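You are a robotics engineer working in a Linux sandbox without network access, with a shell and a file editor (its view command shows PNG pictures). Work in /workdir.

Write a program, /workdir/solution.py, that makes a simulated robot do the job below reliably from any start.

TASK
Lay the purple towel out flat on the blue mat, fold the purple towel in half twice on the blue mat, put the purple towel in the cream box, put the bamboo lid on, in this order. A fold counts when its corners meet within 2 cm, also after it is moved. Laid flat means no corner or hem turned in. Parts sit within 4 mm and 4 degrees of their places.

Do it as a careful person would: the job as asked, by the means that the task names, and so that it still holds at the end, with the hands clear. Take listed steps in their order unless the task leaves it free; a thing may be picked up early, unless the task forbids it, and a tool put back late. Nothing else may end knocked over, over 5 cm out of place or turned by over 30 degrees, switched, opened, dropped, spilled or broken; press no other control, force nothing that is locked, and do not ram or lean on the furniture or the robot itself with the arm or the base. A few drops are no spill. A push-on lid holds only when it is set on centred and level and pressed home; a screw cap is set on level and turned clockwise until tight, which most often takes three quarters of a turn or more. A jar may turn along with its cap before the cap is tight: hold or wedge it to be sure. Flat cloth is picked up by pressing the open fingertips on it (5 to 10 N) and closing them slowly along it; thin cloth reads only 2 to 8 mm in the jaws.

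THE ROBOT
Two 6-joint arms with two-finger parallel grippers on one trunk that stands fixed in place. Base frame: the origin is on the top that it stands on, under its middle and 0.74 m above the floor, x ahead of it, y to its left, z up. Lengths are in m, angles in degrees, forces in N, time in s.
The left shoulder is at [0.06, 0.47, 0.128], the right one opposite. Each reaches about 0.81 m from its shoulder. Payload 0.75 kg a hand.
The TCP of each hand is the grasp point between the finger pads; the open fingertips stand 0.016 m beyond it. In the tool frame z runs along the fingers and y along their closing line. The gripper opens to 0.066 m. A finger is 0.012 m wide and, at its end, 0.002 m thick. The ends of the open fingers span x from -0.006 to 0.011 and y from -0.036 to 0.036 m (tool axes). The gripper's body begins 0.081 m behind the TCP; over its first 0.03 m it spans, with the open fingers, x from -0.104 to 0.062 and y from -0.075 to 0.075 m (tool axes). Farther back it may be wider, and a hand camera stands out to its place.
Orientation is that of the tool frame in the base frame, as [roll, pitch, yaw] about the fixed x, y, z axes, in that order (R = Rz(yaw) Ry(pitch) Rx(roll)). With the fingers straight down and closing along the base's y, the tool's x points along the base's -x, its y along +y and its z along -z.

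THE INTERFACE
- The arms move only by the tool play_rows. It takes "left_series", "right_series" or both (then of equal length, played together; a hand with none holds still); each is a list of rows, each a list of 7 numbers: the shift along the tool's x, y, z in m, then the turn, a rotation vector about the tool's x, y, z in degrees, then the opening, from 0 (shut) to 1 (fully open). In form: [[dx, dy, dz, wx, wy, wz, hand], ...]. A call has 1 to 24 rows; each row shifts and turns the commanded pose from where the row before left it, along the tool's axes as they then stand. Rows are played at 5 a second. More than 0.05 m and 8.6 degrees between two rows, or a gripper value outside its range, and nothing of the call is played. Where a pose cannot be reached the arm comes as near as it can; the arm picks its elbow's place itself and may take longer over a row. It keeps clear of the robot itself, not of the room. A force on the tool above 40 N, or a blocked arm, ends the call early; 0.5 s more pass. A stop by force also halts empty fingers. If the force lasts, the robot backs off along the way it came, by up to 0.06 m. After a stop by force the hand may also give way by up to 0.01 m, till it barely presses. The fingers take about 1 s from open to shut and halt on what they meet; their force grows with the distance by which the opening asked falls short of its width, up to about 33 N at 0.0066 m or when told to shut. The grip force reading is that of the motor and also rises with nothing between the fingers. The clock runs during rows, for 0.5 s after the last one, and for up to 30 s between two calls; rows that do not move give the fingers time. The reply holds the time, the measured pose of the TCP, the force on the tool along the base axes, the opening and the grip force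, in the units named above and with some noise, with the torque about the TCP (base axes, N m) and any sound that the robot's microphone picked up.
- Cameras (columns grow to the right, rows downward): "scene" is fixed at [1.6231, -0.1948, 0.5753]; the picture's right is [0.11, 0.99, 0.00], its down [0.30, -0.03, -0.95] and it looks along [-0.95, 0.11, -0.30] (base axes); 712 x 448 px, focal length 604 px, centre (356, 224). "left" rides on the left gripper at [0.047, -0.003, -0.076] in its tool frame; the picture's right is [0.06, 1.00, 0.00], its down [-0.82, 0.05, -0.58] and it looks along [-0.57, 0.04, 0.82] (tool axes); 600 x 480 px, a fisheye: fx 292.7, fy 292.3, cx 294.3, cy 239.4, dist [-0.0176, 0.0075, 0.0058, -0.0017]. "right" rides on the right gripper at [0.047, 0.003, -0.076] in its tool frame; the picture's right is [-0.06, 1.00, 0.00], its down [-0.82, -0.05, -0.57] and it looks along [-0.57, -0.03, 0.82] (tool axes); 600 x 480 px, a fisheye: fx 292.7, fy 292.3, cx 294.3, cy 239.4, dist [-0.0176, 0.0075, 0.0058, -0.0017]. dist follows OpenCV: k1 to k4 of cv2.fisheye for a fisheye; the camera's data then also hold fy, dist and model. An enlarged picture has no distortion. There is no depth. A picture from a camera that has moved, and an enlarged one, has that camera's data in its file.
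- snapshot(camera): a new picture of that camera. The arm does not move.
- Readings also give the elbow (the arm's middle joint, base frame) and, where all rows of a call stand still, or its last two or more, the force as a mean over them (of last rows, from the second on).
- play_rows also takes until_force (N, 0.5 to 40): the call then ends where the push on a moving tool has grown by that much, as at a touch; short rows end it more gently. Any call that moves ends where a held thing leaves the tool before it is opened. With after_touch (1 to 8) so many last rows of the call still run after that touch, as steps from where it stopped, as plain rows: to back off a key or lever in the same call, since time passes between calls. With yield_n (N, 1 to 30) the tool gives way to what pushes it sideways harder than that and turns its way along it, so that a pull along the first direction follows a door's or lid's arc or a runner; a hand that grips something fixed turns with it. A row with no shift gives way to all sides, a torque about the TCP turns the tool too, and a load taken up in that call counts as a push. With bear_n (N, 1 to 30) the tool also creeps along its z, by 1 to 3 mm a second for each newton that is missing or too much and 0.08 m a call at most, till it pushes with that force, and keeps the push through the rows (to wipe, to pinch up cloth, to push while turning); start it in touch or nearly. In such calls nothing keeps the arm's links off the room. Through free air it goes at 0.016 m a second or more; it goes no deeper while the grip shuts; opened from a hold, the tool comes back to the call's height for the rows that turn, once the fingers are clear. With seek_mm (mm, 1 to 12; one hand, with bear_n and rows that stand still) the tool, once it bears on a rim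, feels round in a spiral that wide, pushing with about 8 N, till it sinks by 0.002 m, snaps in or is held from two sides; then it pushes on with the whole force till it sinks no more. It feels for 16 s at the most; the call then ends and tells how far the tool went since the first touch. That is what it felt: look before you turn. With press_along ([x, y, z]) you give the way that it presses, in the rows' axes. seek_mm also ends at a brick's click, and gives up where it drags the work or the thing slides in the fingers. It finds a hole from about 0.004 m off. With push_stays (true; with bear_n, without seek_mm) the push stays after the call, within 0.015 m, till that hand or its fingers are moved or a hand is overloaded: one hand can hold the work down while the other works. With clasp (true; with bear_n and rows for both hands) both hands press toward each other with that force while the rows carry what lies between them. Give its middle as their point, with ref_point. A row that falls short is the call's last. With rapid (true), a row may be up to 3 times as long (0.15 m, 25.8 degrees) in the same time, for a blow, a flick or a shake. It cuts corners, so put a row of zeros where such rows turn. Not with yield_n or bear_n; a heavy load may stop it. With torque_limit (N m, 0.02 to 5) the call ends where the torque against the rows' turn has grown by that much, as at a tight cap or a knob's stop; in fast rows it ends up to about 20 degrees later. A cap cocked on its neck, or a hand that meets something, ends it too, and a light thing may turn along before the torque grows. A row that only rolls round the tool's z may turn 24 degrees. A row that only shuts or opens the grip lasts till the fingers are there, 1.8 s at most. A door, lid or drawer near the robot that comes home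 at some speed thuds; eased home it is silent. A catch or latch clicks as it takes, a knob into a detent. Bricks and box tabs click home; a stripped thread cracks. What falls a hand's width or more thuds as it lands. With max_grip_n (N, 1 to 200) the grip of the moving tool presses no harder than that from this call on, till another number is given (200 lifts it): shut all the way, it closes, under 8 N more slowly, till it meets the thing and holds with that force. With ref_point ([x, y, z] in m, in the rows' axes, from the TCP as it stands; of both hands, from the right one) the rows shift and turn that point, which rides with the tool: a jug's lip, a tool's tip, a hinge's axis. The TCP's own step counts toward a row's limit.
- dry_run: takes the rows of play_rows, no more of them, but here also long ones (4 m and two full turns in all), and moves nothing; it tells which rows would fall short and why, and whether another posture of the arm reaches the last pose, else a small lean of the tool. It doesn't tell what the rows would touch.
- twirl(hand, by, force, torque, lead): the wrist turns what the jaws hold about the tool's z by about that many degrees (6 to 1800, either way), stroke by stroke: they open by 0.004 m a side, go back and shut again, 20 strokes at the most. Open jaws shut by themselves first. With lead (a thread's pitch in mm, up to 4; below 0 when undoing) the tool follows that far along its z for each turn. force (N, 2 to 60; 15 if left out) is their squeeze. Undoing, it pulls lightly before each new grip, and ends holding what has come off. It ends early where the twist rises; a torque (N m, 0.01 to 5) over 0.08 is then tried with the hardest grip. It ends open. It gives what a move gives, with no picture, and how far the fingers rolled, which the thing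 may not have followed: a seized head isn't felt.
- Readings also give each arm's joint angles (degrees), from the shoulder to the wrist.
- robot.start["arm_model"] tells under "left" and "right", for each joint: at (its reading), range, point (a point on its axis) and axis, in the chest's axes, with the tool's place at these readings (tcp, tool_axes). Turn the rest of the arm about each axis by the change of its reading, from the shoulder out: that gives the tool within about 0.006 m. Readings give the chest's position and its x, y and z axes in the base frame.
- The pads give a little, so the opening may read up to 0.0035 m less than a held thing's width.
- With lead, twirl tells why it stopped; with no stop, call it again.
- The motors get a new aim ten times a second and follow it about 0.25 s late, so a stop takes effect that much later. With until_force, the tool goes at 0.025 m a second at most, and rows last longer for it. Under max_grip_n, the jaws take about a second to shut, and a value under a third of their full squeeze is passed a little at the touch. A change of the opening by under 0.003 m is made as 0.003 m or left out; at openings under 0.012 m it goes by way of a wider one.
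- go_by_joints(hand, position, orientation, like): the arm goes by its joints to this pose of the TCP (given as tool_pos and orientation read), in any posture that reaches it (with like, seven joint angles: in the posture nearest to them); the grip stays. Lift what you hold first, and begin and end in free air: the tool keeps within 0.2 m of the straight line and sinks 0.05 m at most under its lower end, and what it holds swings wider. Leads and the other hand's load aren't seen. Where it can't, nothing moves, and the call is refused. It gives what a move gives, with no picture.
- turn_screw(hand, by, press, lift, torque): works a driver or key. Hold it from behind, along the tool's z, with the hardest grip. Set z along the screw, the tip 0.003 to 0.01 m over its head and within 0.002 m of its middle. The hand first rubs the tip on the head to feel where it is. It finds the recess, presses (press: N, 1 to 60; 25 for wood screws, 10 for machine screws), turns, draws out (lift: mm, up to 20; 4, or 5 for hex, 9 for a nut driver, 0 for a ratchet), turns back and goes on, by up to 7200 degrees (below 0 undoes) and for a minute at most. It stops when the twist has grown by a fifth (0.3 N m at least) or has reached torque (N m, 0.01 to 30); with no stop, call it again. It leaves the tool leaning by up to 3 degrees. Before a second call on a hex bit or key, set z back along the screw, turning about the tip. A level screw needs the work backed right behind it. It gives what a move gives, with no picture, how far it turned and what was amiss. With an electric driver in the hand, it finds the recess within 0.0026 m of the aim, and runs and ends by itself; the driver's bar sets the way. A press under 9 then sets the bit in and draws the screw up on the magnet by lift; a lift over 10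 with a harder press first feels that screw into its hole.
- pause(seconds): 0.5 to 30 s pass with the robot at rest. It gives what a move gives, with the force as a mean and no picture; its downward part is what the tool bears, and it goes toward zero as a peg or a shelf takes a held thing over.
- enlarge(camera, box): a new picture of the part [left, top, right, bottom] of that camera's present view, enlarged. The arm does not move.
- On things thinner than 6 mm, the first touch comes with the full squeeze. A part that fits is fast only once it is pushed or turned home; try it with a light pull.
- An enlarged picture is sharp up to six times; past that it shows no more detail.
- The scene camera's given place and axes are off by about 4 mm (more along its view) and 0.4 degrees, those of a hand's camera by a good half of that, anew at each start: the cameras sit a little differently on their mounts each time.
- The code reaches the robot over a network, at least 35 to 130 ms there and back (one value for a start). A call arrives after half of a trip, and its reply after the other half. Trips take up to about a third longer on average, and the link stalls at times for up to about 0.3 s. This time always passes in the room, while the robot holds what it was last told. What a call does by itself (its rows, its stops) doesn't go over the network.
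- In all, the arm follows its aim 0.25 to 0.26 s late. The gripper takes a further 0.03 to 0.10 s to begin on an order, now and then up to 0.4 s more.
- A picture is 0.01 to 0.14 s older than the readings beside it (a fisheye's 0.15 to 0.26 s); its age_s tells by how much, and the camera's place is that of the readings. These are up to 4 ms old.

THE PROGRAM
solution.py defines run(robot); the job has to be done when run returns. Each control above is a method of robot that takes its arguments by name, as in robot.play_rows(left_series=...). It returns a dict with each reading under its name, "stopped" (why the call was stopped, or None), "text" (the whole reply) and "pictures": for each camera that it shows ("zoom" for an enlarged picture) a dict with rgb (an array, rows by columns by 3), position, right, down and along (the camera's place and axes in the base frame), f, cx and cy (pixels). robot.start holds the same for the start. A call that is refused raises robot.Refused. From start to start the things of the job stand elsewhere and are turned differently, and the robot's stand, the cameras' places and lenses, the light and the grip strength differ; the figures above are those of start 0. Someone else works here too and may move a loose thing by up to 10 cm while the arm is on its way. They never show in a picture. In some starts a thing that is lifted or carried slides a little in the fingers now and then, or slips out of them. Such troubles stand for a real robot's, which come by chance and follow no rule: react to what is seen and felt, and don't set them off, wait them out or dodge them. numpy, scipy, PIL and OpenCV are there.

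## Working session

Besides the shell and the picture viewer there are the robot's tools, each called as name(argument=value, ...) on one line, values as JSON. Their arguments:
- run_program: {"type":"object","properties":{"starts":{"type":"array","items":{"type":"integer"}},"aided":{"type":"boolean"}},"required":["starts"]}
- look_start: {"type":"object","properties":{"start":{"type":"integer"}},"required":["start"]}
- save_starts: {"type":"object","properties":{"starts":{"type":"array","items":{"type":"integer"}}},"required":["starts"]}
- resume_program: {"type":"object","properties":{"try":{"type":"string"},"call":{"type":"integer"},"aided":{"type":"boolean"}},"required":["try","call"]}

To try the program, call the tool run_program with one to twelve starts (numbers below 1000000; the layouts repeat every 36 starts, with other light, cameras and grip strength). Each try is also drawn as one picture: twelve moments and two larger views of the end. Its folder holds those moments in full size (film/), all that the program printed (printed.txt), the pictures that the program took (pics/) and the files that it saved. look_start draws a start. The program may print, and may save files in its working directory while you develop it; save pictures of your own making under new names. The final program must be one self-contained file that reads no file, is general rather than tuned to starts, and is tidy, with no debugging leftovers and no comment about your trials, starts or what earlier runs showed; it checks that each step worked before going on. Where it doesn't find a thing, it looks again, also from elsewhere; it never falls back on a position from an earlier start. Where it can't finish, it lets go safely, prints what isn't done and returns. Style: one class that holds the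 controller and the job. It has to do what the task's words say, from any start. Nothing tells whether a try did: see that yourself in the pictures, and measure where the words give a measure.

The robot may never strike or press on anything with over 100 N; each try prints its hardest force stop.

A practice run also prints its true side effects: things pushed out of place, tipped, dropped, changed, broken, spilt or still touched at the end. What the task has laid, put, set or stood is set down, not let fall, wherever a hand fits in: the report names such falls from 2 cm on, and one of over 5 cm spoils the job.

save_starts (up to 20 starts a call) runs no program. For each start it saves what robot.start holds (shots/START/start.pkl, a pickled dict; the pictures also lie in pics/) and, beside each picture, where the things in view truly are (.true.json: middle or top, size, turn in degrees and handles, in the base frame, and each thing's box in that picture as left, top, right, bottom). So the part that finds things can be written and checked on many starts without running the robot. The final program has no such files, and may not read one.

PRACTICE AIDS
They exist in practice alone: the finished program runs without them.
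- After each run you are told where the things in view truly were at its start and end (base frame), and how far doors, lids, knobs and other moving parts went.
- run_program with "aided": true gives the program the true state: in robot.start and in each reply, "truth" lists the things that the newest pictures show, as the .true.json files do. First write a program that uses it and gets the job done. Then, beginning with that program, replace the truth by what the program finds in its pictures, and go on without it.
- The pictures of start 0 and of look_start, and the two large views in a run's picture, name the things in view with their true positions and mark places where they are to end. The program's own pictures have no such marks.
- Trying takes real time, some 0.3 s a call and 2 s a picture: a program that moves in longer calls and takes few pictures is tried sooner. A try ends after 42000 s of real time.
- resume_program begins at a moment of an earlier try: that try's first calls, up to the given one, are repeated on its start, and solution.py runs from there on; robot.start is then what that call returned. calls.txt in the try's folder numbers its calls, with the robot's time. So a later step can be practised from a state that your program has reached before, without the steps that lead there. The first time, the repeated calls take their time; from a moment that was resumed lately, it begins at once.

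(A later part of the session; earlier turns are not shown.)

```bash
cd /workdir && sed -n 420,667p dev/job.py
```

```text
        hold = -90 if heading(yaw) @ tip.inward > 0 else 85
        lifted = (self.pose("left")[:2] + [0.3, 0.3]) / 2
        self.move({"left": [posture("left", lifted, 0.3, (yaw + hold) / 2),
                            *(posture("left", (0.27, y), 0.49, hold) for y in (0.22, 0.13, 0.04))]})
        length = hanging_length(self.picture("scene"), self.pose("left")[:3])
        if length < 0.36:
            self.move({"left": [posture("left", (0.29, y), height, hold) for y, height in ((0.1, 0.4), (0.16, 0.3), (0.42, 0.04))]})
            self.release(["left"], 0.7)
            raise Setback("the towel did not hang by a corner")
        trail = ((0.07, -0.02), (0.13, 0.005), (0.2, 0.04), (0.28, 0.11), (0.34, 0.18))
        self.move({"left": [posture("left", (0.27, y), length - drop, hold) for y, drop in trail]})
        return hold

    def take_tail(self):
        """With the right hand, take the corner that lies opposite the held one."""
        for attempt in range(3):
            self.travel({"right": posture("right", (0.25, -0.01), 0.17, 80)})
            tail = outline_of([self.look("right")], LAYER)
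            if tail is None or tail.points[:, 1].min() > 0.21:
                raise Setback("the towel's free corner has not trailed out")
            tip = tail.points[tail.points[:, 1].argmin()]
            inward = unit(self.pose("left")[:2] - tip)
            try:
                self.pinch(tail, {"right": (tip + (0.025 + 0.005 * attempt) * inward, bearing(inward))}, 1.0)
                return
            except Setback:
                if "left" not in self.holding or attempt == 2:
                    raise

    def lay_by_diagonal(self, yaw):
        """Lay the doubled towel down with a brisk start, so that both hanging corners trail."""
        y, yaws = self.towel_place()[1] + 0.035, (yaw, 90)
        self.move(self.pair([(0.28, 0.27)], y, 0.36, yaws))
        self.move(self.pair([(0.18, 0.3), (0.14, 0.275)], y, 0.405, yaws))
        sweep = ((0.22, 0.235), (0.28, 0.18), (0.32, 0.13), (0.35, 0.09), (0.375, 0.06), (0.4, 0.04), (0.42, 0.025), (0.435, 0.02))
        self.play({hand: [[*pose, 0] for pose in way] for hand, way in self.pair(sweep, y, 0.405, yaws).items()}, rapid=True)
        self.release(HANDS, 0.6, (0, 0, 0.07))

    def fold_across(self, towel):
        """Fold the far edge onto the near one, with a hand at either corner."""
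        def arc(stages):
            return {hand: [swung(hand, posture(hand, starts[hand] + share * (goals[hand] - starts[hand]), height, yaws[hand]), lean * outward)
                           for share, height, lean in stages] for hand in HANDS}

        near_right, near_left, far_left, far_right = quad_of(towel)[0]
        self.pinch_edge(towel, far_left, far_right, 1)
        starts = {hand: self.pose(hand)[:2] for hand in HANDS}
        along = unit(near_right - near_left)
        outward = across(along)
        yaws = {"left": bearing(along), "right": bearing(-along)}
        corners = {"left": near_left + 0.018 * outward, "right": near_right + 0.018 * outward}
        offsets = {hand: HELD_HEM * outward + (0.007 + side * EDGE_INSET) * along for hand, side in zip(HANDS, (1, -1))}
        goals = {hand: corners[hand] + offsets[hand] for hand in HANDS}
        try:
            self.move(arc([(0.2, 0.06, 0), (0.6, 0.07, 5)]))
            for hand in HANDS:
                goals[hand] = corner_near(self.look(hand), corners[hand], LAYER) + offsets[hand]
            self.move(arc([(0.8, 0.052, 24)]))
            self.settle({hand: way[0] for hand, way in arc([(1, 0.02, 30)]).items()}, 0.006)
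        except Setback:
            back = {hand: way for hand, way in arc([(0.5, 0.09, 0), (-0.08, 0.02, 0)]).items() if hand in self.holding}
            if back:
                self.move(back)
                self.release(list(back), 0.5)
            raise
        self.release(HANDS, 0.4, (*-0.02 * outward, 0.04))

    def fold_along(self, towel):
        """Fold the left end onto the right one, having drawn the towel clear of the box if need be."""
        near_right, near_left, far_left, far_right = quad_of(towel)[0]
        along = unit(near_right + far_right - near_left - far_left)
        outward, yaw = across(along), bearing(across(along))
        start = near_left + STACK_INSET * unit(far_left - near_left) + EDGE_BITE * along
        room = -depth_in(self.box, near_right + np.outer([0.03, 0.09], outward)).max()
        draw = np.clip(STACK_ROOM - room, 0, 0.08)
        self.pinch(towel, {"left": (start, yaw)}, EDGE_GRIP, 2, -6)
        corner = near_right - (0.018 + draw) * along
        if draw > 0:
            start = start - draw * along
            self.move({"left": [posture("left", start, 0.04, yaw)]})
        goal = corner + STACK_INSET * outward - 0.037 * along
        self.move({"left": [posture("left", start + share * (goal - start), height, yaw)
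                            for share, height in ((0.12, 0.06), (0.3, 0.11), (0.62, 0.12))]})
        goal += corner_near(self.look("left"), corner, 2 * LAYER) - corner
        self.move({"left": [posture("left", goal - back * along, height, yaw) for back, height in ((0.06, 0.08), (0.02, 0.045))]})
        self.settle({"left": posture("left", goal, 0.028, yaw)})
        self.release(["left"], 0.4, (*0.015 * along, 0.047))

    def inner_tip(self, opening):
        here = self.pose("right")
        return here[:3] + opening / 2 * axes_of(here)[:, 1]

    def scoop(self, towel, edge, inward):
        """Pin the stack with the right hand's inner finger, and slide the outer one under its edge."""
        def pose(height):
            return pinning(np.array([*edge + 0.054 * inward, height]), inward, FULL_OPENING, SCOOP_TILTS[0])[:6]

        self.travel({"right": pose(0.08)})
        edge = edge + (self.found_again("right", towel, edge, 0.018) - edge) @ inward * inward
        self.settle({"right": pose(0.036)}, 0.003)
        self.move({"right": [pose(4 * LAYER)]})
        self.play({"right": [[*self.pose("right"), 1.0]] * 4}, bear_n=6)
        pin = self.inner_tip(FULL_OPENING)
        rows = [pinning(pin, inward, *stage) for stage in zip(np.linspace(FULL_OPENING, STACK_HELD, 13), SCOOP_TILTS)][1:]
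        self.play({"right": [*rows, [*rows[-1][:6], 0]]}, bear_n=6)
        self.holding.add("right")

    def carry_stack(self, origin, inward, stages):
        """Lead the stack's held end through stages: how far inward of the origin, and how high."""
        poses = [posture("right", origin + ahead * inward, height, bearing(inward) - 90) for ahead, height in stages]
        self.move({"right": [swung("right", pose, CARRY_TILT * inward) for pose in poses]}, grip=0)

    def release_stack(self, inward):
        """Undo the scoop: the inner finger stays on the stack while the outer one lets its end down and gets past it."""
        pin, tilt = np.maximum(self.inner_tip(STACK_HELD), [-1, -1, 0.03]), self.pose("right")[4:] @ inward
        stages = np.linspace((STACK_HELD, tilt), (FULL_OPENING, 9), 11)[1:]
        self.holding.clear()
        self.play({"right": [pinning(pin, inward, *stage) for stage in stages]})
        self.move({"right": [pinning(pin + [0, 0, rise], inward, FULL_OPENING, 2) for rise in (0.003, 0.06)]})

    def put_in_box(self, towel):
        """Lift the folded towel by its open end and lay it in the box, the closed end first."""
        near_right, near_left, far_left, far_right = quad_of(towel)[0]
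        inward = unit(near_left + far_left - near_right - far_right)
        edge = near_right + STACK_INSET * unit(far_right - near_right)
        home = edge + 0.08 * inward
        self.find_box()
        before = self.picture("scene")
        way = -heading(self.box[3])
        middle = self.box[:2] + 0.006 * across(way)
        self.scoop(towel, edge, inward)
        self.carry_stack(home, inward, [(-0.028, 0.055)])
        if self.reading["right_opening"] < STACK_LEAST:
            self.carry_stack(home, inward, LAYING[-1:])
            self.release_stack(inward)
            raise Setback("the fingers did not catch all layers")
        self.carry_stack(home, inward, [(-0.01, 0.08), (0.04, 0.16), (0.04, 0.25)])
        for stages in (LAYING[:2], LAYING[2:4]):
            self.carry_stack(middle, way, stages)
            moved = self.box_moved(before)
            if moved or self.reading["right_opening"] < STACK_LEAST:
                self.carry_stack(middle, way, LAYING[:1])
                self.carry_stack(home, inward, LAYING)
                self.release_stack(inward)
                raise Setback("the box was moved" if moved else "a layer slipped out of the fingers")
        self.carry_stack(middle, way, LAYING[4:])
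        self.release_stack(way)
        view, top = self.find_box(), 0.004 + 4 * LAYER
        towel = outline_of([view], top)
        if towel is None or depth_in(self.box, towel.points).min() < -0.002:
            raise Setback("the towel does not lie inside the box")
        towel.creases = creases_of(view, top)
        if not lies_folded(towel, FOLDED_TWICE[::-1], [3], 0.02):
            raise Setback("the folds came apart in the box")

    # ------------------------------------------------------------ the lid

    def close_box(self):
        for _ in range(5):
            try:
                if self.lid_on_box():
                    self.grip_knob(self.find_lid())
                    self.put_lid_back()
                self.put_lid_on()
                return
            except Setback as problem:
                print(f"Trying again: {problem}.")
                self.recover()
        raise Setback("the lid does not go on")

    def put_lid_on(self):
        """Measure the box from close above it, fetch the lid, seat it, and check it from the same place."""
        self.find_box()
        over_box = posture("right", self.box[:2], LID_CARRY, self.box[3])
        self.travel({"right": over_box})
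        self.box, hits = fit_box(self.look("right"), self.box, 2.0)
        if np.sort(hits)[1] < 0.3:
            raise Setback("the box is not where it was")
        before = self.picture("scene")
        self.lid = self.grip_knob(self.find_lid())
        self.move({"right": [self.lid + [0, 0, LID_CARRY - self.lid[2], 0, 0, 0], over_box]})
        seated = self.box + [0, 0, PLATE, 0, 0, 0]
        seat = self.held_lid()(seated)
        if self.box_moved(before):
            raise Setback("the box was moved")
        self.settle({"right": seat + [0, 0, PLUG + 0.007, 0, 0, 0]}, 0.002)
        downhill = np.zeros(2)
        for _ in range(4):
            self.work_in(0.006 * downhill, seat[2])
            self.move({"right": [over_box]}, grip=1.0)
            lid, hits = fit_lid(self.look("right", False), seated)
            off = lid - seated
            if np.sort(hits)[1] < 0.3:
                break
            if off[2] < 0.0025 and np.linalg.norm(off[4:]) < 1.0:
                return
            downhill = -unit(off[4:])
            self.grip_knob(lid)
            seat[2] = seated[2] + KNOB_GRIP
        raise Setback("the lid did not sink into its seat")

    def grip_knob(self, lid):
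        """Take the lid by its knob; gives the lid's pose as seen from close by."""
        self.travel({"right": lid + [0, 0, 0.055, 0, 0, 0]})
        lid, hits = fit_lid(self.look("right", False), lid)
        if np.sort(hits)[1] < 0.3:
            raise Setback("the lid is not where it was")
        self.settle({"right": lid + [0, 0, KNOB_GRIP, 0, 0, 0]})
        self.knob_offset = (lid - self.pose("right"))[:2] @ heading(lid[3])
        self.play({"right": [[*self.pose("right"), 0]]})
        if not 0.015 < self.reading["right_opening"] < 0.034:
            self.release(["right"], 1.0)
            raise Setback("the fingers missed the knob")
        self.holding.add("right")
        return lid

    def held_lid(self):
        """A function that gives the hand's pose for a pose of the lid, as the lid now sits in the fingers."""
        view, hand = self.look("right", False), self.pose("right")
        guess = hand + [*self.knob_offset * heading(hand[3]), -KNOB_GRIP, 0, 0, 0]
        lid, hits = fit_rectangle(view, view.red - view.blue, CASE_HALF, guess,
                                  np.array([0.001, 0.001, 0.005, 3, 4, 4]), (0.025, 0.01, 0.004), 0.02)
        if np.sort(hits)[1] < 0.1:
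            raise Setback("the lid cannot be made out in the hand")
        offset, twist = (hand - lid)[:3] @ axes_of(lid), axes_of(lid).T @ axes_of(hand)
        return lambda goal: pose_of("right", goal[:3] + axes_of(goal) @ offset, axes_of(goal) @ twist)

    def work_in(self, shift, height):
        """Circle the lid under a light push until its plug sinks into the box, and let go of it."""
        for radius in (0.008, 0.013):
            circle = [shift + radius * heading(self.box[3] + angle) for angle in range(0, 421, 30)]
            here = self.pose("right")
            self.play({"right": [[*(here + [*spot, 0, 0, 0, 0]), 0] for spot in [(0, 0)] * 5 + circle + [shift] * 3]}, bear_n=3)
            if abs(self.pose("right")[2] - height) < 0.005:
                self.release(["right"], 0.6, (0, 0, 0.035))
                return
        raise Setback("the lid does not find its seat")

    def put_lid_back(self):
        now = self.pose("right")
        above = np.array([*now[:2], LID_CARRY, now[3], 0, 0]), self.lid + [0, 0, LID_CARRY - self.lid[2], 0, 0, 0]
        self.move({"right": [*above, self.lid + [0, 0, 0.03, 0, 0, 0]]})
        self.settle({"right": self.lid + [0, 0, KNOB_GRIP + 0.002, 0, 0, 0]}, 0.004)
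        self.release(["right"], 0.6)


def run(robot):
    TowelJob(robot).run()
```

```bash
cd /workdir && cat dev/sight.py && cat dev/devjob.py && cat dev/tools.py && cat dev/sum.sh && cat dev/t_fold.py dev/t_rel.py && cat dev/ed.py
```

```text
# ---------------------------------------------------------------- the table from above

def from_above(view, image, height=0.0, stride=1):
    """The image laid on a level plane, in the cells of PLAN."""
    cells = PLAN[::stride, ::stride]
    return sample(image, project(view, np.dstack([cells, np.full(cells.shape[:2], height)])))


def in_sight(view):
    """The pixels that show neither the robot nor the lens's dark rim."""
    dark = ~lit(view, 0.48) & (np.hypot(view.red, view.blue) < 0.16) | ~lit(view, 0.2)
    return ~morph(morph(dark, cv2.MORPH_OPEN, 7), cv2.MORPH_DILATE, 9)


def warmth(view):
    return np.clip(view.red - view.blue, -0.04, 0.4)


def match_rectangle(plan, half, weights, where, near):
    """The best place of a rectangle in a coarse plan, as (x, y, yaw) and a score; the yaw lies near the given one.

    The weights count the plan's mean in the rectangle's middle, just inside it and just outside it."""
    span = np.arange(-np.hypot(*half) - 0.02, np.hypot(*half) + 0.02, 2 * CELL)
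    span = np.concatenate([-span[span > CELL][::-1], [0], span[span > CELL]])
    offsets = np.stack(np.meshgrid(span, span, indexing="ij"), -1)
    best = (-np.inf, None)
    for yaw in near + np.arange(-48, 49, 3.0):
        depth = (half - np.abs(offsets @ turn(yaw)[:2, :2])).min(-1)
        zones = depth > 0.04, (depth > 0) & (depth < 0.014), (depth < 0) & (depth > -0.014)
        kernel = sum(weight * zone / zone.sum() for weight, zone in zip(weights, zones))
        score = np.where(where[::2, ::2], cv2.filter2D(plan, -1, kernel, borderType=cv2.BORDER_CONSTANT), -np.inf)
        cell = np.unravel_index(score.argmax(), score.shape)
        if score[cell] > best[0]:
            best = (score[cell], np.array([*PLAN[::2, ::2][cell], yaw]))
    return best[1], best[0]


def fit_rectangle(view, image, half, pose, spread, searches, least):
    """Fit a rectangle's pose to where the image falls off outward; also gives each side's share of hits."""
    along = np.linspace(-0.88, 0.88, 32)
    ones = np.ones_like(along)
    points = np.concatenate([np.stack(pair, -1) for pair in ((ones, along), (-ones, along), (along, ones), (along, -ones))]) * half
    normals = np.repeat([[1, 0], [-1, 0], [0, 1], [0, -1]], len(along), axis=0)
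    visible, guess = in_sight(view), np.array(pose, float)
    for search in searches:
        offsets = np.linspace(-search, search, 41)
        axes = axes_of(pose)
        pixels = project(view, pose[:3] + (points[:, None] + normals[:, None] * offsets[:, None]) @ axes[:, :2].T)
        way = unit(pixels[:, -1:] - pixels[:, :1])
        fall = (sample(image, pixels - way) - sample(image, pixels + way)) * (sample(visible, pixels) > 0.99)
        peak = fall.argmax(1)[:, None]
        near = np.linalg.norm(pixels - np.take_along_axis(pixels, peak[..., None], 1), axis=-1) < 3
        weight = np.maximum(fall - 0.6 * fall.max(1, keepdims=True), 0) * near
        found = (fall.max(1) > least) & (peak[:, 0] % 40 > 0)
        if found.sum() < 15:
            return pose, np.zeros(4)
        ray = rays(view, (pixels * weight[..., None]).sum(1)[found] / weight.sum(1)[found, None])

        def misses(trial):
            axes = axes_of(trial)
            sheet = unit(np.cross(trial[:3] + points[found] @ axes[:, :2].T - view.at, normals[found, ::-1] @ axes[:, :2].T))
            return (sheet * ray).sum(1) * view.focal[0]

        def cost(trial, width):
            miss = misses(trial) / width
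            return np.concatenate([np.sign(miss) * np.sqrt(np.log1p(miss**2)), (trial - guess) / spread])

        for width in (4.0, 1.0):
            pose = least_squares(cost, pose, args=(width,), x_scale=spread, max_nfev=20, ftol=1e-4).x
    found[found] = np.abs(misses(pose)) < 1.5
    return pose, found.reshape(4, -1).mean(1)


def outline_of(views, height):
    """The towel's outline as evenly spaced points, with a flag on those that border on unseen ground."""
    towel, clear = np.zeros((2, *PLAN.shape[:2]), bool)
    for view in views:
        steep = np.linalg.norm(PLAN - view.at[:2], axis=-1) < 1.5 * (view.at[2] - height)
        mask = towel_mask(view)
        towel |= steep & (from_above(view, mask, height) > 0.5)
        clear |= steep & (from_above(view, in_sight(view) & ~mask, height) > 0.5)
    towel = morph(morph(towel & ~clear, cv2.MORPH_CLOSE, 3), cv2.MORPH_OPEN, 2)
    contours = cv2.findContours(towel.astype(np.uint8), cv2.RETR_EXTERNAL, cv2.CHAIN_APPROX_NONE)[0]
    contour = max(contours, key=cv2.contourArea, default=np.zeros((1, 1, 2), int))
    if cv2.contourArea(contour) * CELL**2 < 0.0008:
        return None
    columns, rows = contour[:, 0].T
    unseen = morph(morph(~towel & ~clear, cv2.MORPH_OPEN, 5), cv2.MORPH_DILATE, 7)[rows, columns]
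    points = gaussian_filter1d(PLAN[rows, columns], 1.0, axis=0, mode="wrap")
    way = np.cumsum(np.linalg.norm(points - np.roll(points, 1, axis=0), axis=1))
    even = np.stack([np.interp(np.arange(way[0], way[-1], CELL), way, values) for values in (*points.T, unseen)], -1)
    return SimpleNamespace(points=even[:, :2], unseen=even[:, 2] > 0, area=cv2.contourArea(contour) * CELL**2)


def corners_of(outline):
    """The outline's corners, each with its two sides and a flaw that is under 1 for a flat, square one."""
    points, count = outline.points, len(outline.points)
    back, ahead = unit(np.roll(points, 13, axis=0) - points), unit(np.roll(points, -13, axis=0) - points)
    turning = back[:, 1] * ahead[:, 0] - back[:, 0] * ahead[:, 1]
    sharpness = np.where(turning * turning.sum() > 0, (back * ahead).sum(1), -1)
    corners = []
    for index in np.nonzero((sharpness > -0.65) & (sharpness == maximum_filter1d(sharpness, 21, mode="wrap")))[0]:
        arms = [(index + way * np.arange(4, 26)) % count for way in (-1, 1)]
        middles = np.array([points[arm].mean(0) for arm in arms])
        sides = np.array([np.linalg.svd(points[arm] - middle)[2][0] for arm, middle in zip(arms, middles)])
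        sides *= np.sign(((middles - points[index]) * sides).sum(1))[:, None]
        normals = sides[:, ::-1] * [-1, 1]
        meet = np.linalg.lstsq(normals, (normals * middles).sum(1), rcond=None)[0]
        bend = max(np.abs((points[arm] - middle) @ normal).max() for arm, middle, normal in zip(arms, middles, normals))
        blunt = np.linalg.norm(points - meet, axis=1).min()
        flaw = max(abs(sides[0] @ sides[1]) / 0.3, bend / 0.0035, blunt / 0.007)
        if not outline.unseen[(index + np.arange(-8, 9)) % count].any():
            corners.append(SimpleNamespace(at=meet if flaw < 1.2 else points[index], sides=sides, flaw=flaw,
                                           inward=unit(back[index] + ahead[index]), sharpness=sharpness[index]))
    return corners


def creases_of(view, height):
    """Points (x, y) on the towel where its shading changes sharply, as at an edge that lies on it."""
    light = cv2.GaussianBlur(view.light, (0, 0), 1.0)
    return on_level(view, edges(light, morph(towel_mask(view), cv2.MORPH_ERODE, 9), 0.018)[:, :2], height)


def quad_of(outline):
    """The outline's extreme points (near right, near left, far left, far right) and the sides between them."""
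    angle = wrap(cv2.minAreaRect(outline.points.astype(np.float32))[2], 90)
    quad = np.array([outline.points[(outline.points @ heading(angle + way)).argmax()] for way in (225, 135, 45, -45)])
    return quad, np.linalg.norm(np.roll(quad, -1, axis=0) - quad, axis=1)


def lies_flat(towel):
    quad, sides = quad_of(towel)
    corners = [corner.at for corner in corners_of(towel) if corner.flaw < 1.2]
    return (len(corners) == 4 and cKDTree(corners).query(quad)[0].max() < 0.01 and len(towel.creases) < 60
            and (np.abs(sides - FLAT * 2) < 0.011).all() and towel.area > 0.985 * FLAT[0] * FLAT[1])


def lies_folded(towel, size, loose, slack):
    """Whether the outline has this size, with no edge lying far inside it by the quad's loose corners."""
    quad, sides = quad_of(towel)
    by_corners = towel.creases[cKDTree(quad[loose]).query(towel.creases)[0] < 0.05]
    inside = cKDTree(towel.points).query(by_corners)[0] > 0.022
    return (np.abs(sides - size * 2) < slack).all() and towel.area > 0.9 * size[0] * size[1] and inside.sum() < 25


def shift_between(old, new, spot):
    """How far the outline around a spot lies from where it was seen before; None if it is not the same."""
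    seen = new.points[~new.unseen & (np.linalg.norm(new.points - spot, axis=1) < 0.06)]
    if len(seen) < 12:
        return None
    tree, shift = cKDTree(old.points), np.zeros(2)
    for _ in range(30):
        gaps, nearest = tree.query(seen - shift)
        shift += np.average(seen - shift - old.points[nearest], axis=0, weights=1 / (gaps + 0.003))
    return shift if np.linalg.norm(shift) < 0.025 and np.median(gaps) < 0.006 else None


def corner_near(view, expected, height):
    """The towel's corner that the view shows by the expected place; that place if it shows none."""
    outline = outline_of([view], height)
    found = [corner.at for corner in (corners_of(outline) if outline else []) if np.linalg.norm(corner.at - expected) < 0.035]
    return min(found, key=lambda at: np.linalg.norm(at - expected), default=expected)


def open_edges(towel):
    """The long edges that lie uncovered across the table: (flaw, left end, right end, 1 if far else -1).

    Such an edge leaves a square corner along one of its sides, or it shows as a hem that lies on the cloth."""
    outline, creases = cKDTree(towel.points), cKDTree(towel.creases)
    found = []
    for right, left in combinations(sorted(corners_of(towel), key=lambda corner: corner.at[1]), 2):
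        along, length = unit(right.at - left.at), np.linalg.norm(right.at - left.at)
        line = np.linspace(left.at, right.at, 40)
        by_outline, by_hem = outline.query(line)[0], creases.query(line)[0]
        covered = np.mean(np.minimum(by_outline, by_hem) > 0.028)
        flaws = [min(end.flaw, 2) if (end.sides @ way).max() > 0.93 else 2 for end, way in ((left, along), (right, -along))]
        shown = min(flaws) < 1.5 or np.mean((by_hem < 0.02) & (by_outline > 0.02)) > 0.25
        if shown and covered < 0.3 and 0.335 < length < 0.425 and along[1] < -0.65:
            way = np.sign((line.mean(0) - towel.points.mean(0)) @ across(along))
            found.append((sum(flaws) + 4 * covered + 10 * abs(length - FLAT[0]) - 0.3 * way, left.at, right.at, way))
    return found


def hanging_length(view, top):
    """How far the towel hangs below a point, as the scene camera sees it."""
    side, z = np.meshgrid(np.arange(-0.2, 0.2, CELL), np.arange(0, top[2], CELL))
    plane = np.dstack([top[:2] + side[..., None] * across(unit(top[:2] - view.at[:2])), z])
    mask = morph(sample(towel_mask(view, 0.28), project(view, plane)) > 0.5, cv2.MORPH_CLOSE, 5)
    count, labels, stats, _ = cv2.connectedComponentsWithStats(mask.astype(np.uint8))
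    if count < 2:
        raise Setback("the towel does not hang from the hand")
    return np.clip(top[2] - z[labels == 1 + stats[1:, 4].argmax()].min() + 0.018, 0.24, 0.44)


def depth_in(pose, points):
    """How far points lie inside the outline of the box or the lid; negative outside it."""
    return (CASE_HALF - np.abs((points - pose[:2]) @ turn(pose[3])[:2, :2])).min(-1)


def fit_box(view, guess, slant=0.5):
    """The rim's pose: first by the walls' colour, then by the bright rim around the opening."""
    spread = np.array([0.01, 0.01, 0.005, 3, slant, slant])
    pose, _ = fit_rectangle(view, warmth(view), CASE_HALF - 0.002, guess, spread, (0.015, 0.006), 0.02)
    return fit_rectangle(view, -view.light, OPENING_HALF, pose, spread / 2, (0.005, 0.003), 0.03)


def fit_lid(view, guess):
    spread = np.array([0.01, 0.01, 0.01, 3, 3, 3])
    return fit_rectangle(view, view.red - view.blue, CASE_HALF, guess, spread, (0.02, 0.008, 0.004), 0.02)


import os, sys, time, pickle, re, traceback
np.set_printoptions(precision=4, suppress=True, linewidth=220)
START = int(re.search(r'start(\d+)', os.getcwd()).group(1))
LOG = open('log.txt', 'w', buffering=1)
def say(*a): print(*a, file=LOG)
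_print = print
def print(*a, **k):
    _print(*a, **k)
    if 'file' not in k: _print('PRINT', *a, file=LOG)
def r3(a, n=3): return np.round(np.asarray(a, float), n).tolist()
CAP = 420
class Spy:
    def __init__(s, robot, n=0):
        s._r = robot; s.start = robot.start; s.Refused = robot.Refused; s.n = n; s.truth = robot.start.get('truth'); s.calls = []; s.t = robot.start.get('t', 0); s.known = {}; s.lidlog = False
    def __getattr__(s, name):
        def f(**k):
            t = time.time()
            if s.t > CAP: raise KeyboardInterrupt('cap')
            try: r = getattr(s._r, name)(**k)
            except s.Refused as e:
                say('REFUSED', name, e); raise
            s.n += 1; s.t = r.get('t', s.t)
            if r.get('truth'):
                s.truth = r['truth']
                for th in r['truth']: s.known[th['name']] = th
            s.calls.append((name, k, {a: b for a, b in r.items() if a not in ('pictures', 'text')} | {'offsets': dict(s.job.offsets)}))
            if name == 'play_rows' and s.lidlog:
                say('      lid', *[(t['centre'], t['yaw'], t['tilt']) for t in r.get('truth') or [] if t['name'] in ('bamboo lid', 'cream box') and 'centre' in t])
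            if name == 'play_rows':
                hs = [h for h in HANDS if h + '_series' in k]
                say(f'    #{s.n} t{r["t"]} w{time.time()-t:.0f} n{len(k[hs[0]+"_series"])}', *[f"|{h[0]} {r[h+'_tool_pos']} {r[h+'_orientation']} F{r[h+'_contact_force']} o{r[h+'_opening']} g{r[h+'_finger_force']}" for h in hs], (r['stopped'] or '')[:90],
                    *[l[:200] for l in r['text'].split('\n') if 'reach' in l or 'sound' in l or 'hear' in l])
            return r
        return f
class Dev(TowelJob):
    def __init__(s, robot, n=0):
        super().__init__(Spy(robot, n)); s.views = []; s.notes = []; s.robot.job = s
    def err(s, h): return error_model(h, *read_pose(s.reading, h)) @ s.offsets[h]
    def tw(s):
        t = s.robot.known.get('purple towel')
        return '' if t is None else f"corners {r3(t['own_corners'])} open {t.get('lies_open')}"
    def picture(s, camera):
        v = super().picture(camera)
        if camera == 'scene':
            say(f'    #{s.robot.n} scene v{len(s.views)}'); s.keep('scene', v)
        return v
    def look(s, hand, *a, **k):
        t = time.process_time()
        v = super().look(hand, *a, **k)
        say(f'    #{s.robot.n} look', hand, f'v{len(s.views)}', v.exact, (s.err(hand)[:3] * 1000).round(1), np.degrees(s.err(hand)[3:]).round(1), 'th', r3(np.degrees(s.offsets[hand][:6]),1), r3(s.offsets[hand][6:]*1000,0), 'pose', s.pose(hand).round(3), f'cpu {time.process_time()-t:.1f}')
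        s.keep(hand, v); return v
    def keep(s, name, v):
        s.views.append(dict(name=name, call=s.robot.n, step=getattr(s, '_step', ''), rgb=v.rgb, at=v.at.copy(), axes=v.axes, focal=v.focal, centre=v.centre, fisheye=v.fisheye, cast=s.cast.get(name, (0, 0)), truth=s.robot.truth,
                            poses={h: s.pose(h) for h in HANDS}, mat=None if s.mat is None else s.mat.copy(), box=s.box, reading={a: b for a, b in s.reading.items() if a not in ('pictures', 'text')}, error={h: s.err(h) for h in HANDS}, offsets=dict(s.offsets)))
    def state(s): return {k: v for k, v in vars(s).items() if k not in ('robot', 'views', 'reading', 'notes')}
    def progress(s, towel, *a):
        r = super().progress(towel, *a)
        quad, sides = quad_of(towel)
        say('  PROGRESS', a, '->', r, 'quad', r3(quad), 'sides', r3(sides), 'area', round(towel.area, 4), 'unseen', int(towel.unseen.sum()), 'creases', len(towel.creases), 'flaws', r3([c.flaw for c in corners_of(towel)], 1))
        say('  TRUTH', s.tw())
        s.notes.append(('towel', s.robot.n, len(s.views), towel, r))
        return r
    def box_moved(s, before):
        r = super().box_moved(before); say('  MOVED?', r, [(t['centre'], t['yaw']) for n, t in s.robot.known.items() if n == 'cream box']); return r
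    def save(s): pickle.dump((s.views, s.robot.calls), open('log.pkl', 'wb')); pickle.dump(s.notes, open('notes.pkl', 'wb'))
def _logged(name):
    def f(s, *a, **k):
        say(f'STEP {name} at #{s.robot.n} t{s.robot.t} v{len(s.views)}')
        os.makedirs('states', exist_ok=True); pickle.dump((s.state(), a), open(f'states/{s.robot.n}_{name}.pkl', 'wb'))
        before, s._step = getattr(s, '_step', ''), name
        s.robot.lidlog |= name == 'grip_knob'
        try: return getattr(TowelJob, name)(s, *a, **k)
        except Setback as e:
            say(f'SETBACK in {name}: {e}'); raise
        finally:
            s._step = before
            if name in ('find_box', 'put_lid_on', 'grip_knob', 'work_in'):
                say('  BOX', r3(s.box, 4) if s.box is not None else None, 'lid', r3(s.lid, 4) if s.lid is not None else None, [(n, {k: v for k, v in t.items() if k in ('centre', 'middle', 'turn', 'turn_deg', 'yaw', 'tilt')}) for n, t in s.robot.known.items() if n in ('cream box', 'bamboo lid')])
            if name == 'put_in_box': say('  INBOX', s.tw())
            if name in ('spread', 'fold_across', 'fold_along', 'put_in_box', 'put_lid_on'): s.save()
    return f
for _n in 'find_mat find_box survey spread fetch hang_by_tip take_tail lay_by_diagonal lay_out fold_across fold_along put_in_box scoop release_stack put_lid_on grip_knob work_in put_lid_back recover'.split():
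    if hasattr(TowelJob, _n): setattr(Dev, _n, _logged(_n))
_fit_rectangle = fit_rectangle
def fit_rectangle(view, image, half, pose, *a):
    p, h = _fit_rectangle(view, image, half, pose, *a); say('      fit', r3(p[:3], 4), r3(p[3:], 2), r3(h, 2)); return p, h
_lies_folded = lies_folded
def lies_folded(towel, size, loose, slack):
    r = _lies_folded(towel, size, loose, slack); quad, sides = quad_of(towel)
    by = towel.creases[cKDTree(quad[loose]).query(towel.creases)[0] < 0.05]
    if loose == [3] or r: say('  FOLDED?', r, r3(sides - size * 2), round(towel.area / size[0] / size[1], 3), int((cKDTree(towel.points).query(by)[0] > 0.022).sum()))
    return r
def run(robot):
    j = Dev(robot)
    try: experiment(j)
    except (Exception, KeyboardInterrupt):
        traceback.print_exc(limit=-3); traceback.print_exc(file=LOG)
    say('END', j.robot.t); j.save()
def experiment(j): j.run()
exec(open('/workdir/dev/core.py').read())
exec('def sheet'+open('/workdir/dev/cam.py').read().split('def sheet')[1])
import pickle,glob,os,re,sys,time
np.set_printoptions(precision=4,suppress=True,linewidth=200)
def runs(n): return sorted(glob.glob(f'/workdir/runs/{int(n):03d}_*'),key=lambda s:int(re.search(r'start(\d+)',s).group(1)))
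def load(d): return pickle.load(open(d+'/log.pkl','rb'))
def toview(e):
    pic=dict(rgb=e['rgb'],position=e['at'],right=e['axes'][:,0],down=e['axes'][:,1],along=e['axes'][:,2],f=e['focal'][0],fy=e['focal'][1],cx=e['centre'][0],cy=e['centre'][1])
    if e['fisheye'] is not None: pic.update(model='fisheye',dist=e['fisheye'])
    return make_view(pic,e['cast'])
def label(im,t):
    im=np.ascontiguousarray(im); cv2.putText(im,str(t),(4,16),0,.55,(0,0,0),3); cv2.putText(im,str(t),(4,16),0,.55,(255,255,0),1); return im
def topv(v,x0=.08,x1=.6,y0=-.2,y1=.62,res=.0015,z=.003,img=None):
    X,Y=np.meshgrid(np.arange(x0,x1,res),np.arange(y0,y1,res),indexing='ij')
    return sample(v.rgb if img is None else img,project(v,np.stack([X,Y,0*X+z],-1))).astype(np.uint8)
def crop(v,c=(.33,.2,.15),half=.36,size=(400,300)):
    q=project(v,np.array(c)); s=half*v.focal[0]/np.linalg.norm(v.at-c)
    k=size[0]/(2*s); M=np.array([[k,0,size[0]/2-k*q[0]],[0,k,size[1]/2-k*q[1]]])
    return cv2.warpAffine(v.rgb,M,size,flags=cv2.INTER_CUBIC)
def tcorners(e):
    t=[t for t in (e['truth'] or []) if t['name']=='purple towel']
    return np.array(t[0]['own_corners']) if t else None
exec(open('/workdir/dev/sight.py').read())
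def L(n,s): return load(f'/workdir/runs/{n:03d}_start{s}')
def tr(e,name):
    t=[t for t in (e['truth'] or []) if t['name']==name]
    return t[-1] if t else None
def show(V,idx,cols=3,size=None):
    sheet([label(V[i]['rgb'].copy() if size is None else cv2.resize(V[i]['rgb'],size,interpolation=cv2.INTER_AREA),f"{i} {V[i]['name']} {V[i].get('step','')}") for i in idx],cols)
def draw(v,pose,half=CASE_HALF,im=None,col=(255,0,0)):
    im=v.rgb.copy() if im is None else im
    t=np.linspace(-1,1,33); o=np.ones_like(t)
    P=np.concatenate([np.stack(p,-1) for p in ((o,t),(-o,t),(t,o),(t,-o))])*half
    for q in project(v,pose[:3]+P@axes_of(pose)[:,:2].T): cv2.circle(im,(int(round(q[0])),int(round(q[1]))),1,col,-1)
    return im
#!/bin/bash
for d in /workdir/runs/$(printf %03d $1)_start${2:-*}; do echo "== $d"; grep -E "^STEP (hang|take_tail|lay|fold|put|fetch)|SETBACK|PRINT|END|Error|Traceback|REFUSED" $d/log.txt | sed -E 's/STEP (\w+) at #([0-9]+) t([0-9]+).*/\1#\2/' | cut -c1-110 | tr '\n' ' '; echo; done
exec(open('/workdir/dev/tools.py').read())
def steps(n,s):
    out=[]
    for l in open(f'/workdir/runs/{n:03d}_start{s}/log.txt'):
        m=re.match(r'STEP (\w+) at #(\d+)',l)
        if m: out.append((m.group(1),int(m.group(2))))
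    return out
def corners(c):
    t=[t for t in (c[2].get('truth') or []) if t['name']=='purple towel']
    return np.array(t[0]['own_corners']) if t else None
def tip(c,h):
    tcp,ax=read_pose(c[2],h); e=error_model(h,tcp,ax)@c[2]['offsets'][h] if 'offsets' in c[2] else np.zeros(6)
    return tcp+e[:3]+(rotation(e[3:])@ax)[:,2]*TCP_TO_TIP
def matoff(V):
    t=next(t for t in (tr(e,'blue mat') for e in V) if t); return np.r_[V[-1]['mat'][:2]-np.array(t['top'][:2]),0]
def trace(n,s,name):
    V,C=L(n,s); S=steps(n,s); off=matoff(V); base=V[0]['call']-1 if V[0]['call']>len(C) else 0
    for k,(nm,a) in enumerate(S):
        if nm!=name: continue
        b=next((x for m,x in S[k+1:] if m in ('survey','put_lid_on','recover')),len(C))
        print('--',n,s,name,a)
        for i in range(a,min(b,len(C))):
            c=C[i]
            if c[0]!='play_rows': continue
            hs=[h for h in HANDS if h+'_series' in c[1]]; P=corners(c)
            print(i+1,*[f"{h[0]}{((tip(c,h)-off)*1000).round().astype(int).tolist()} o{c[2][h+'_opening']*1000:.1f}" for h in hs],None if P is None else str((P*1000).round().astype(int).tolist()).replace(', ',' '))
if __name__=='__main__':
    for d in runs(sys.argv[1]):
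        s=int(d.split('start')[1])
        if len(sys.argv)<4 or str(s) in sys.argv[3:]: trace(int(sys.argv[1]),s,sys.argv[2])
exec(open('/workdir/dev/t_fold.py').read().split("if __name__")[0])
def rel(n,s):
    V,C=L(n,s); S=steps(n,s); f=lambda a: str((np.asarray(a)*1000).round().astype(int).tolist()).replace(', ',' ')
    for k,(nm,a) in enumerate(S):
        if nm!='scoop': continue
        b=next((x for m,x in S[k+1:] if m in ('survey','put_lid_on','recover','find_box')),len(C)); O=None; seen=False
        print('--',n,s,a)
        for i in range(a,min(b,len(C))):
            c=C[i]; P=corners(c)
            if c[0]!='play_rows' or P is None or 'right_series' not in c[1]: continue
            if O is None: O=np.argsort(P[:,2])
            seen|=c[2]['right_opening']<0.06
            if (not seen and (C[i+1][0]!='play_rows' or C[i+1][2]['right_opening']>0.06)) or (tip(c,'right')[2]>0.11 and c[2]['right_opening']<0.06 and tip(c,'right')[2]<0.2) or (0.03<tip(c,'right')[2]<0.11 and c[2]['right_opening']<0.06): continue
            P=P[O]; tcp,ax=read_pose(c[2],'right'); e=error_model('right',tcp,ax)@c[2]['offsets']['right']; ax=rotation(e[3:])@ax
            w=unit(ax[:2,1]); R=np.array([[w[0],w[1],0],[-w[1],w[0],0],[0,0,1]])
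            print(i+1,f"o{c[2]['right_opening']*1000:.1f} tilt {np.degrees(np.arcsin(ax[2,1])):.0f} tip{f(tip(c,'right'))} bottom-tip(in,side,z){f((P[0]-tip(c,'right'))@R.T)} rel{f((P[1:]-P[0])@R.T)} spread {1000*np.linalg.norm(P[:,None,:2]-P[:,:2],axis=-1).max():.0f}")
if __name__=='__main__':
    for n in sys.argv[1:]:
        for d in runs(n): rel(int(n),int(d.split('start')[1]))
class Ed:
    def __init__(s,p): s.p='/workdir/dev/'+p; s.s=open(s.p).read()
    def rep(s,a,b):
        assert a in s.s, a
        s.s=s.s.replace(a,b); s.w()
    def between(s,a,b,new):
        i=s.s.index(a); j=s.s.index(b,i); s.s=s.s[:i]+new+s.s[j:]; s.w()
    def w(s): open(s.p,'w').write(s.s)
```

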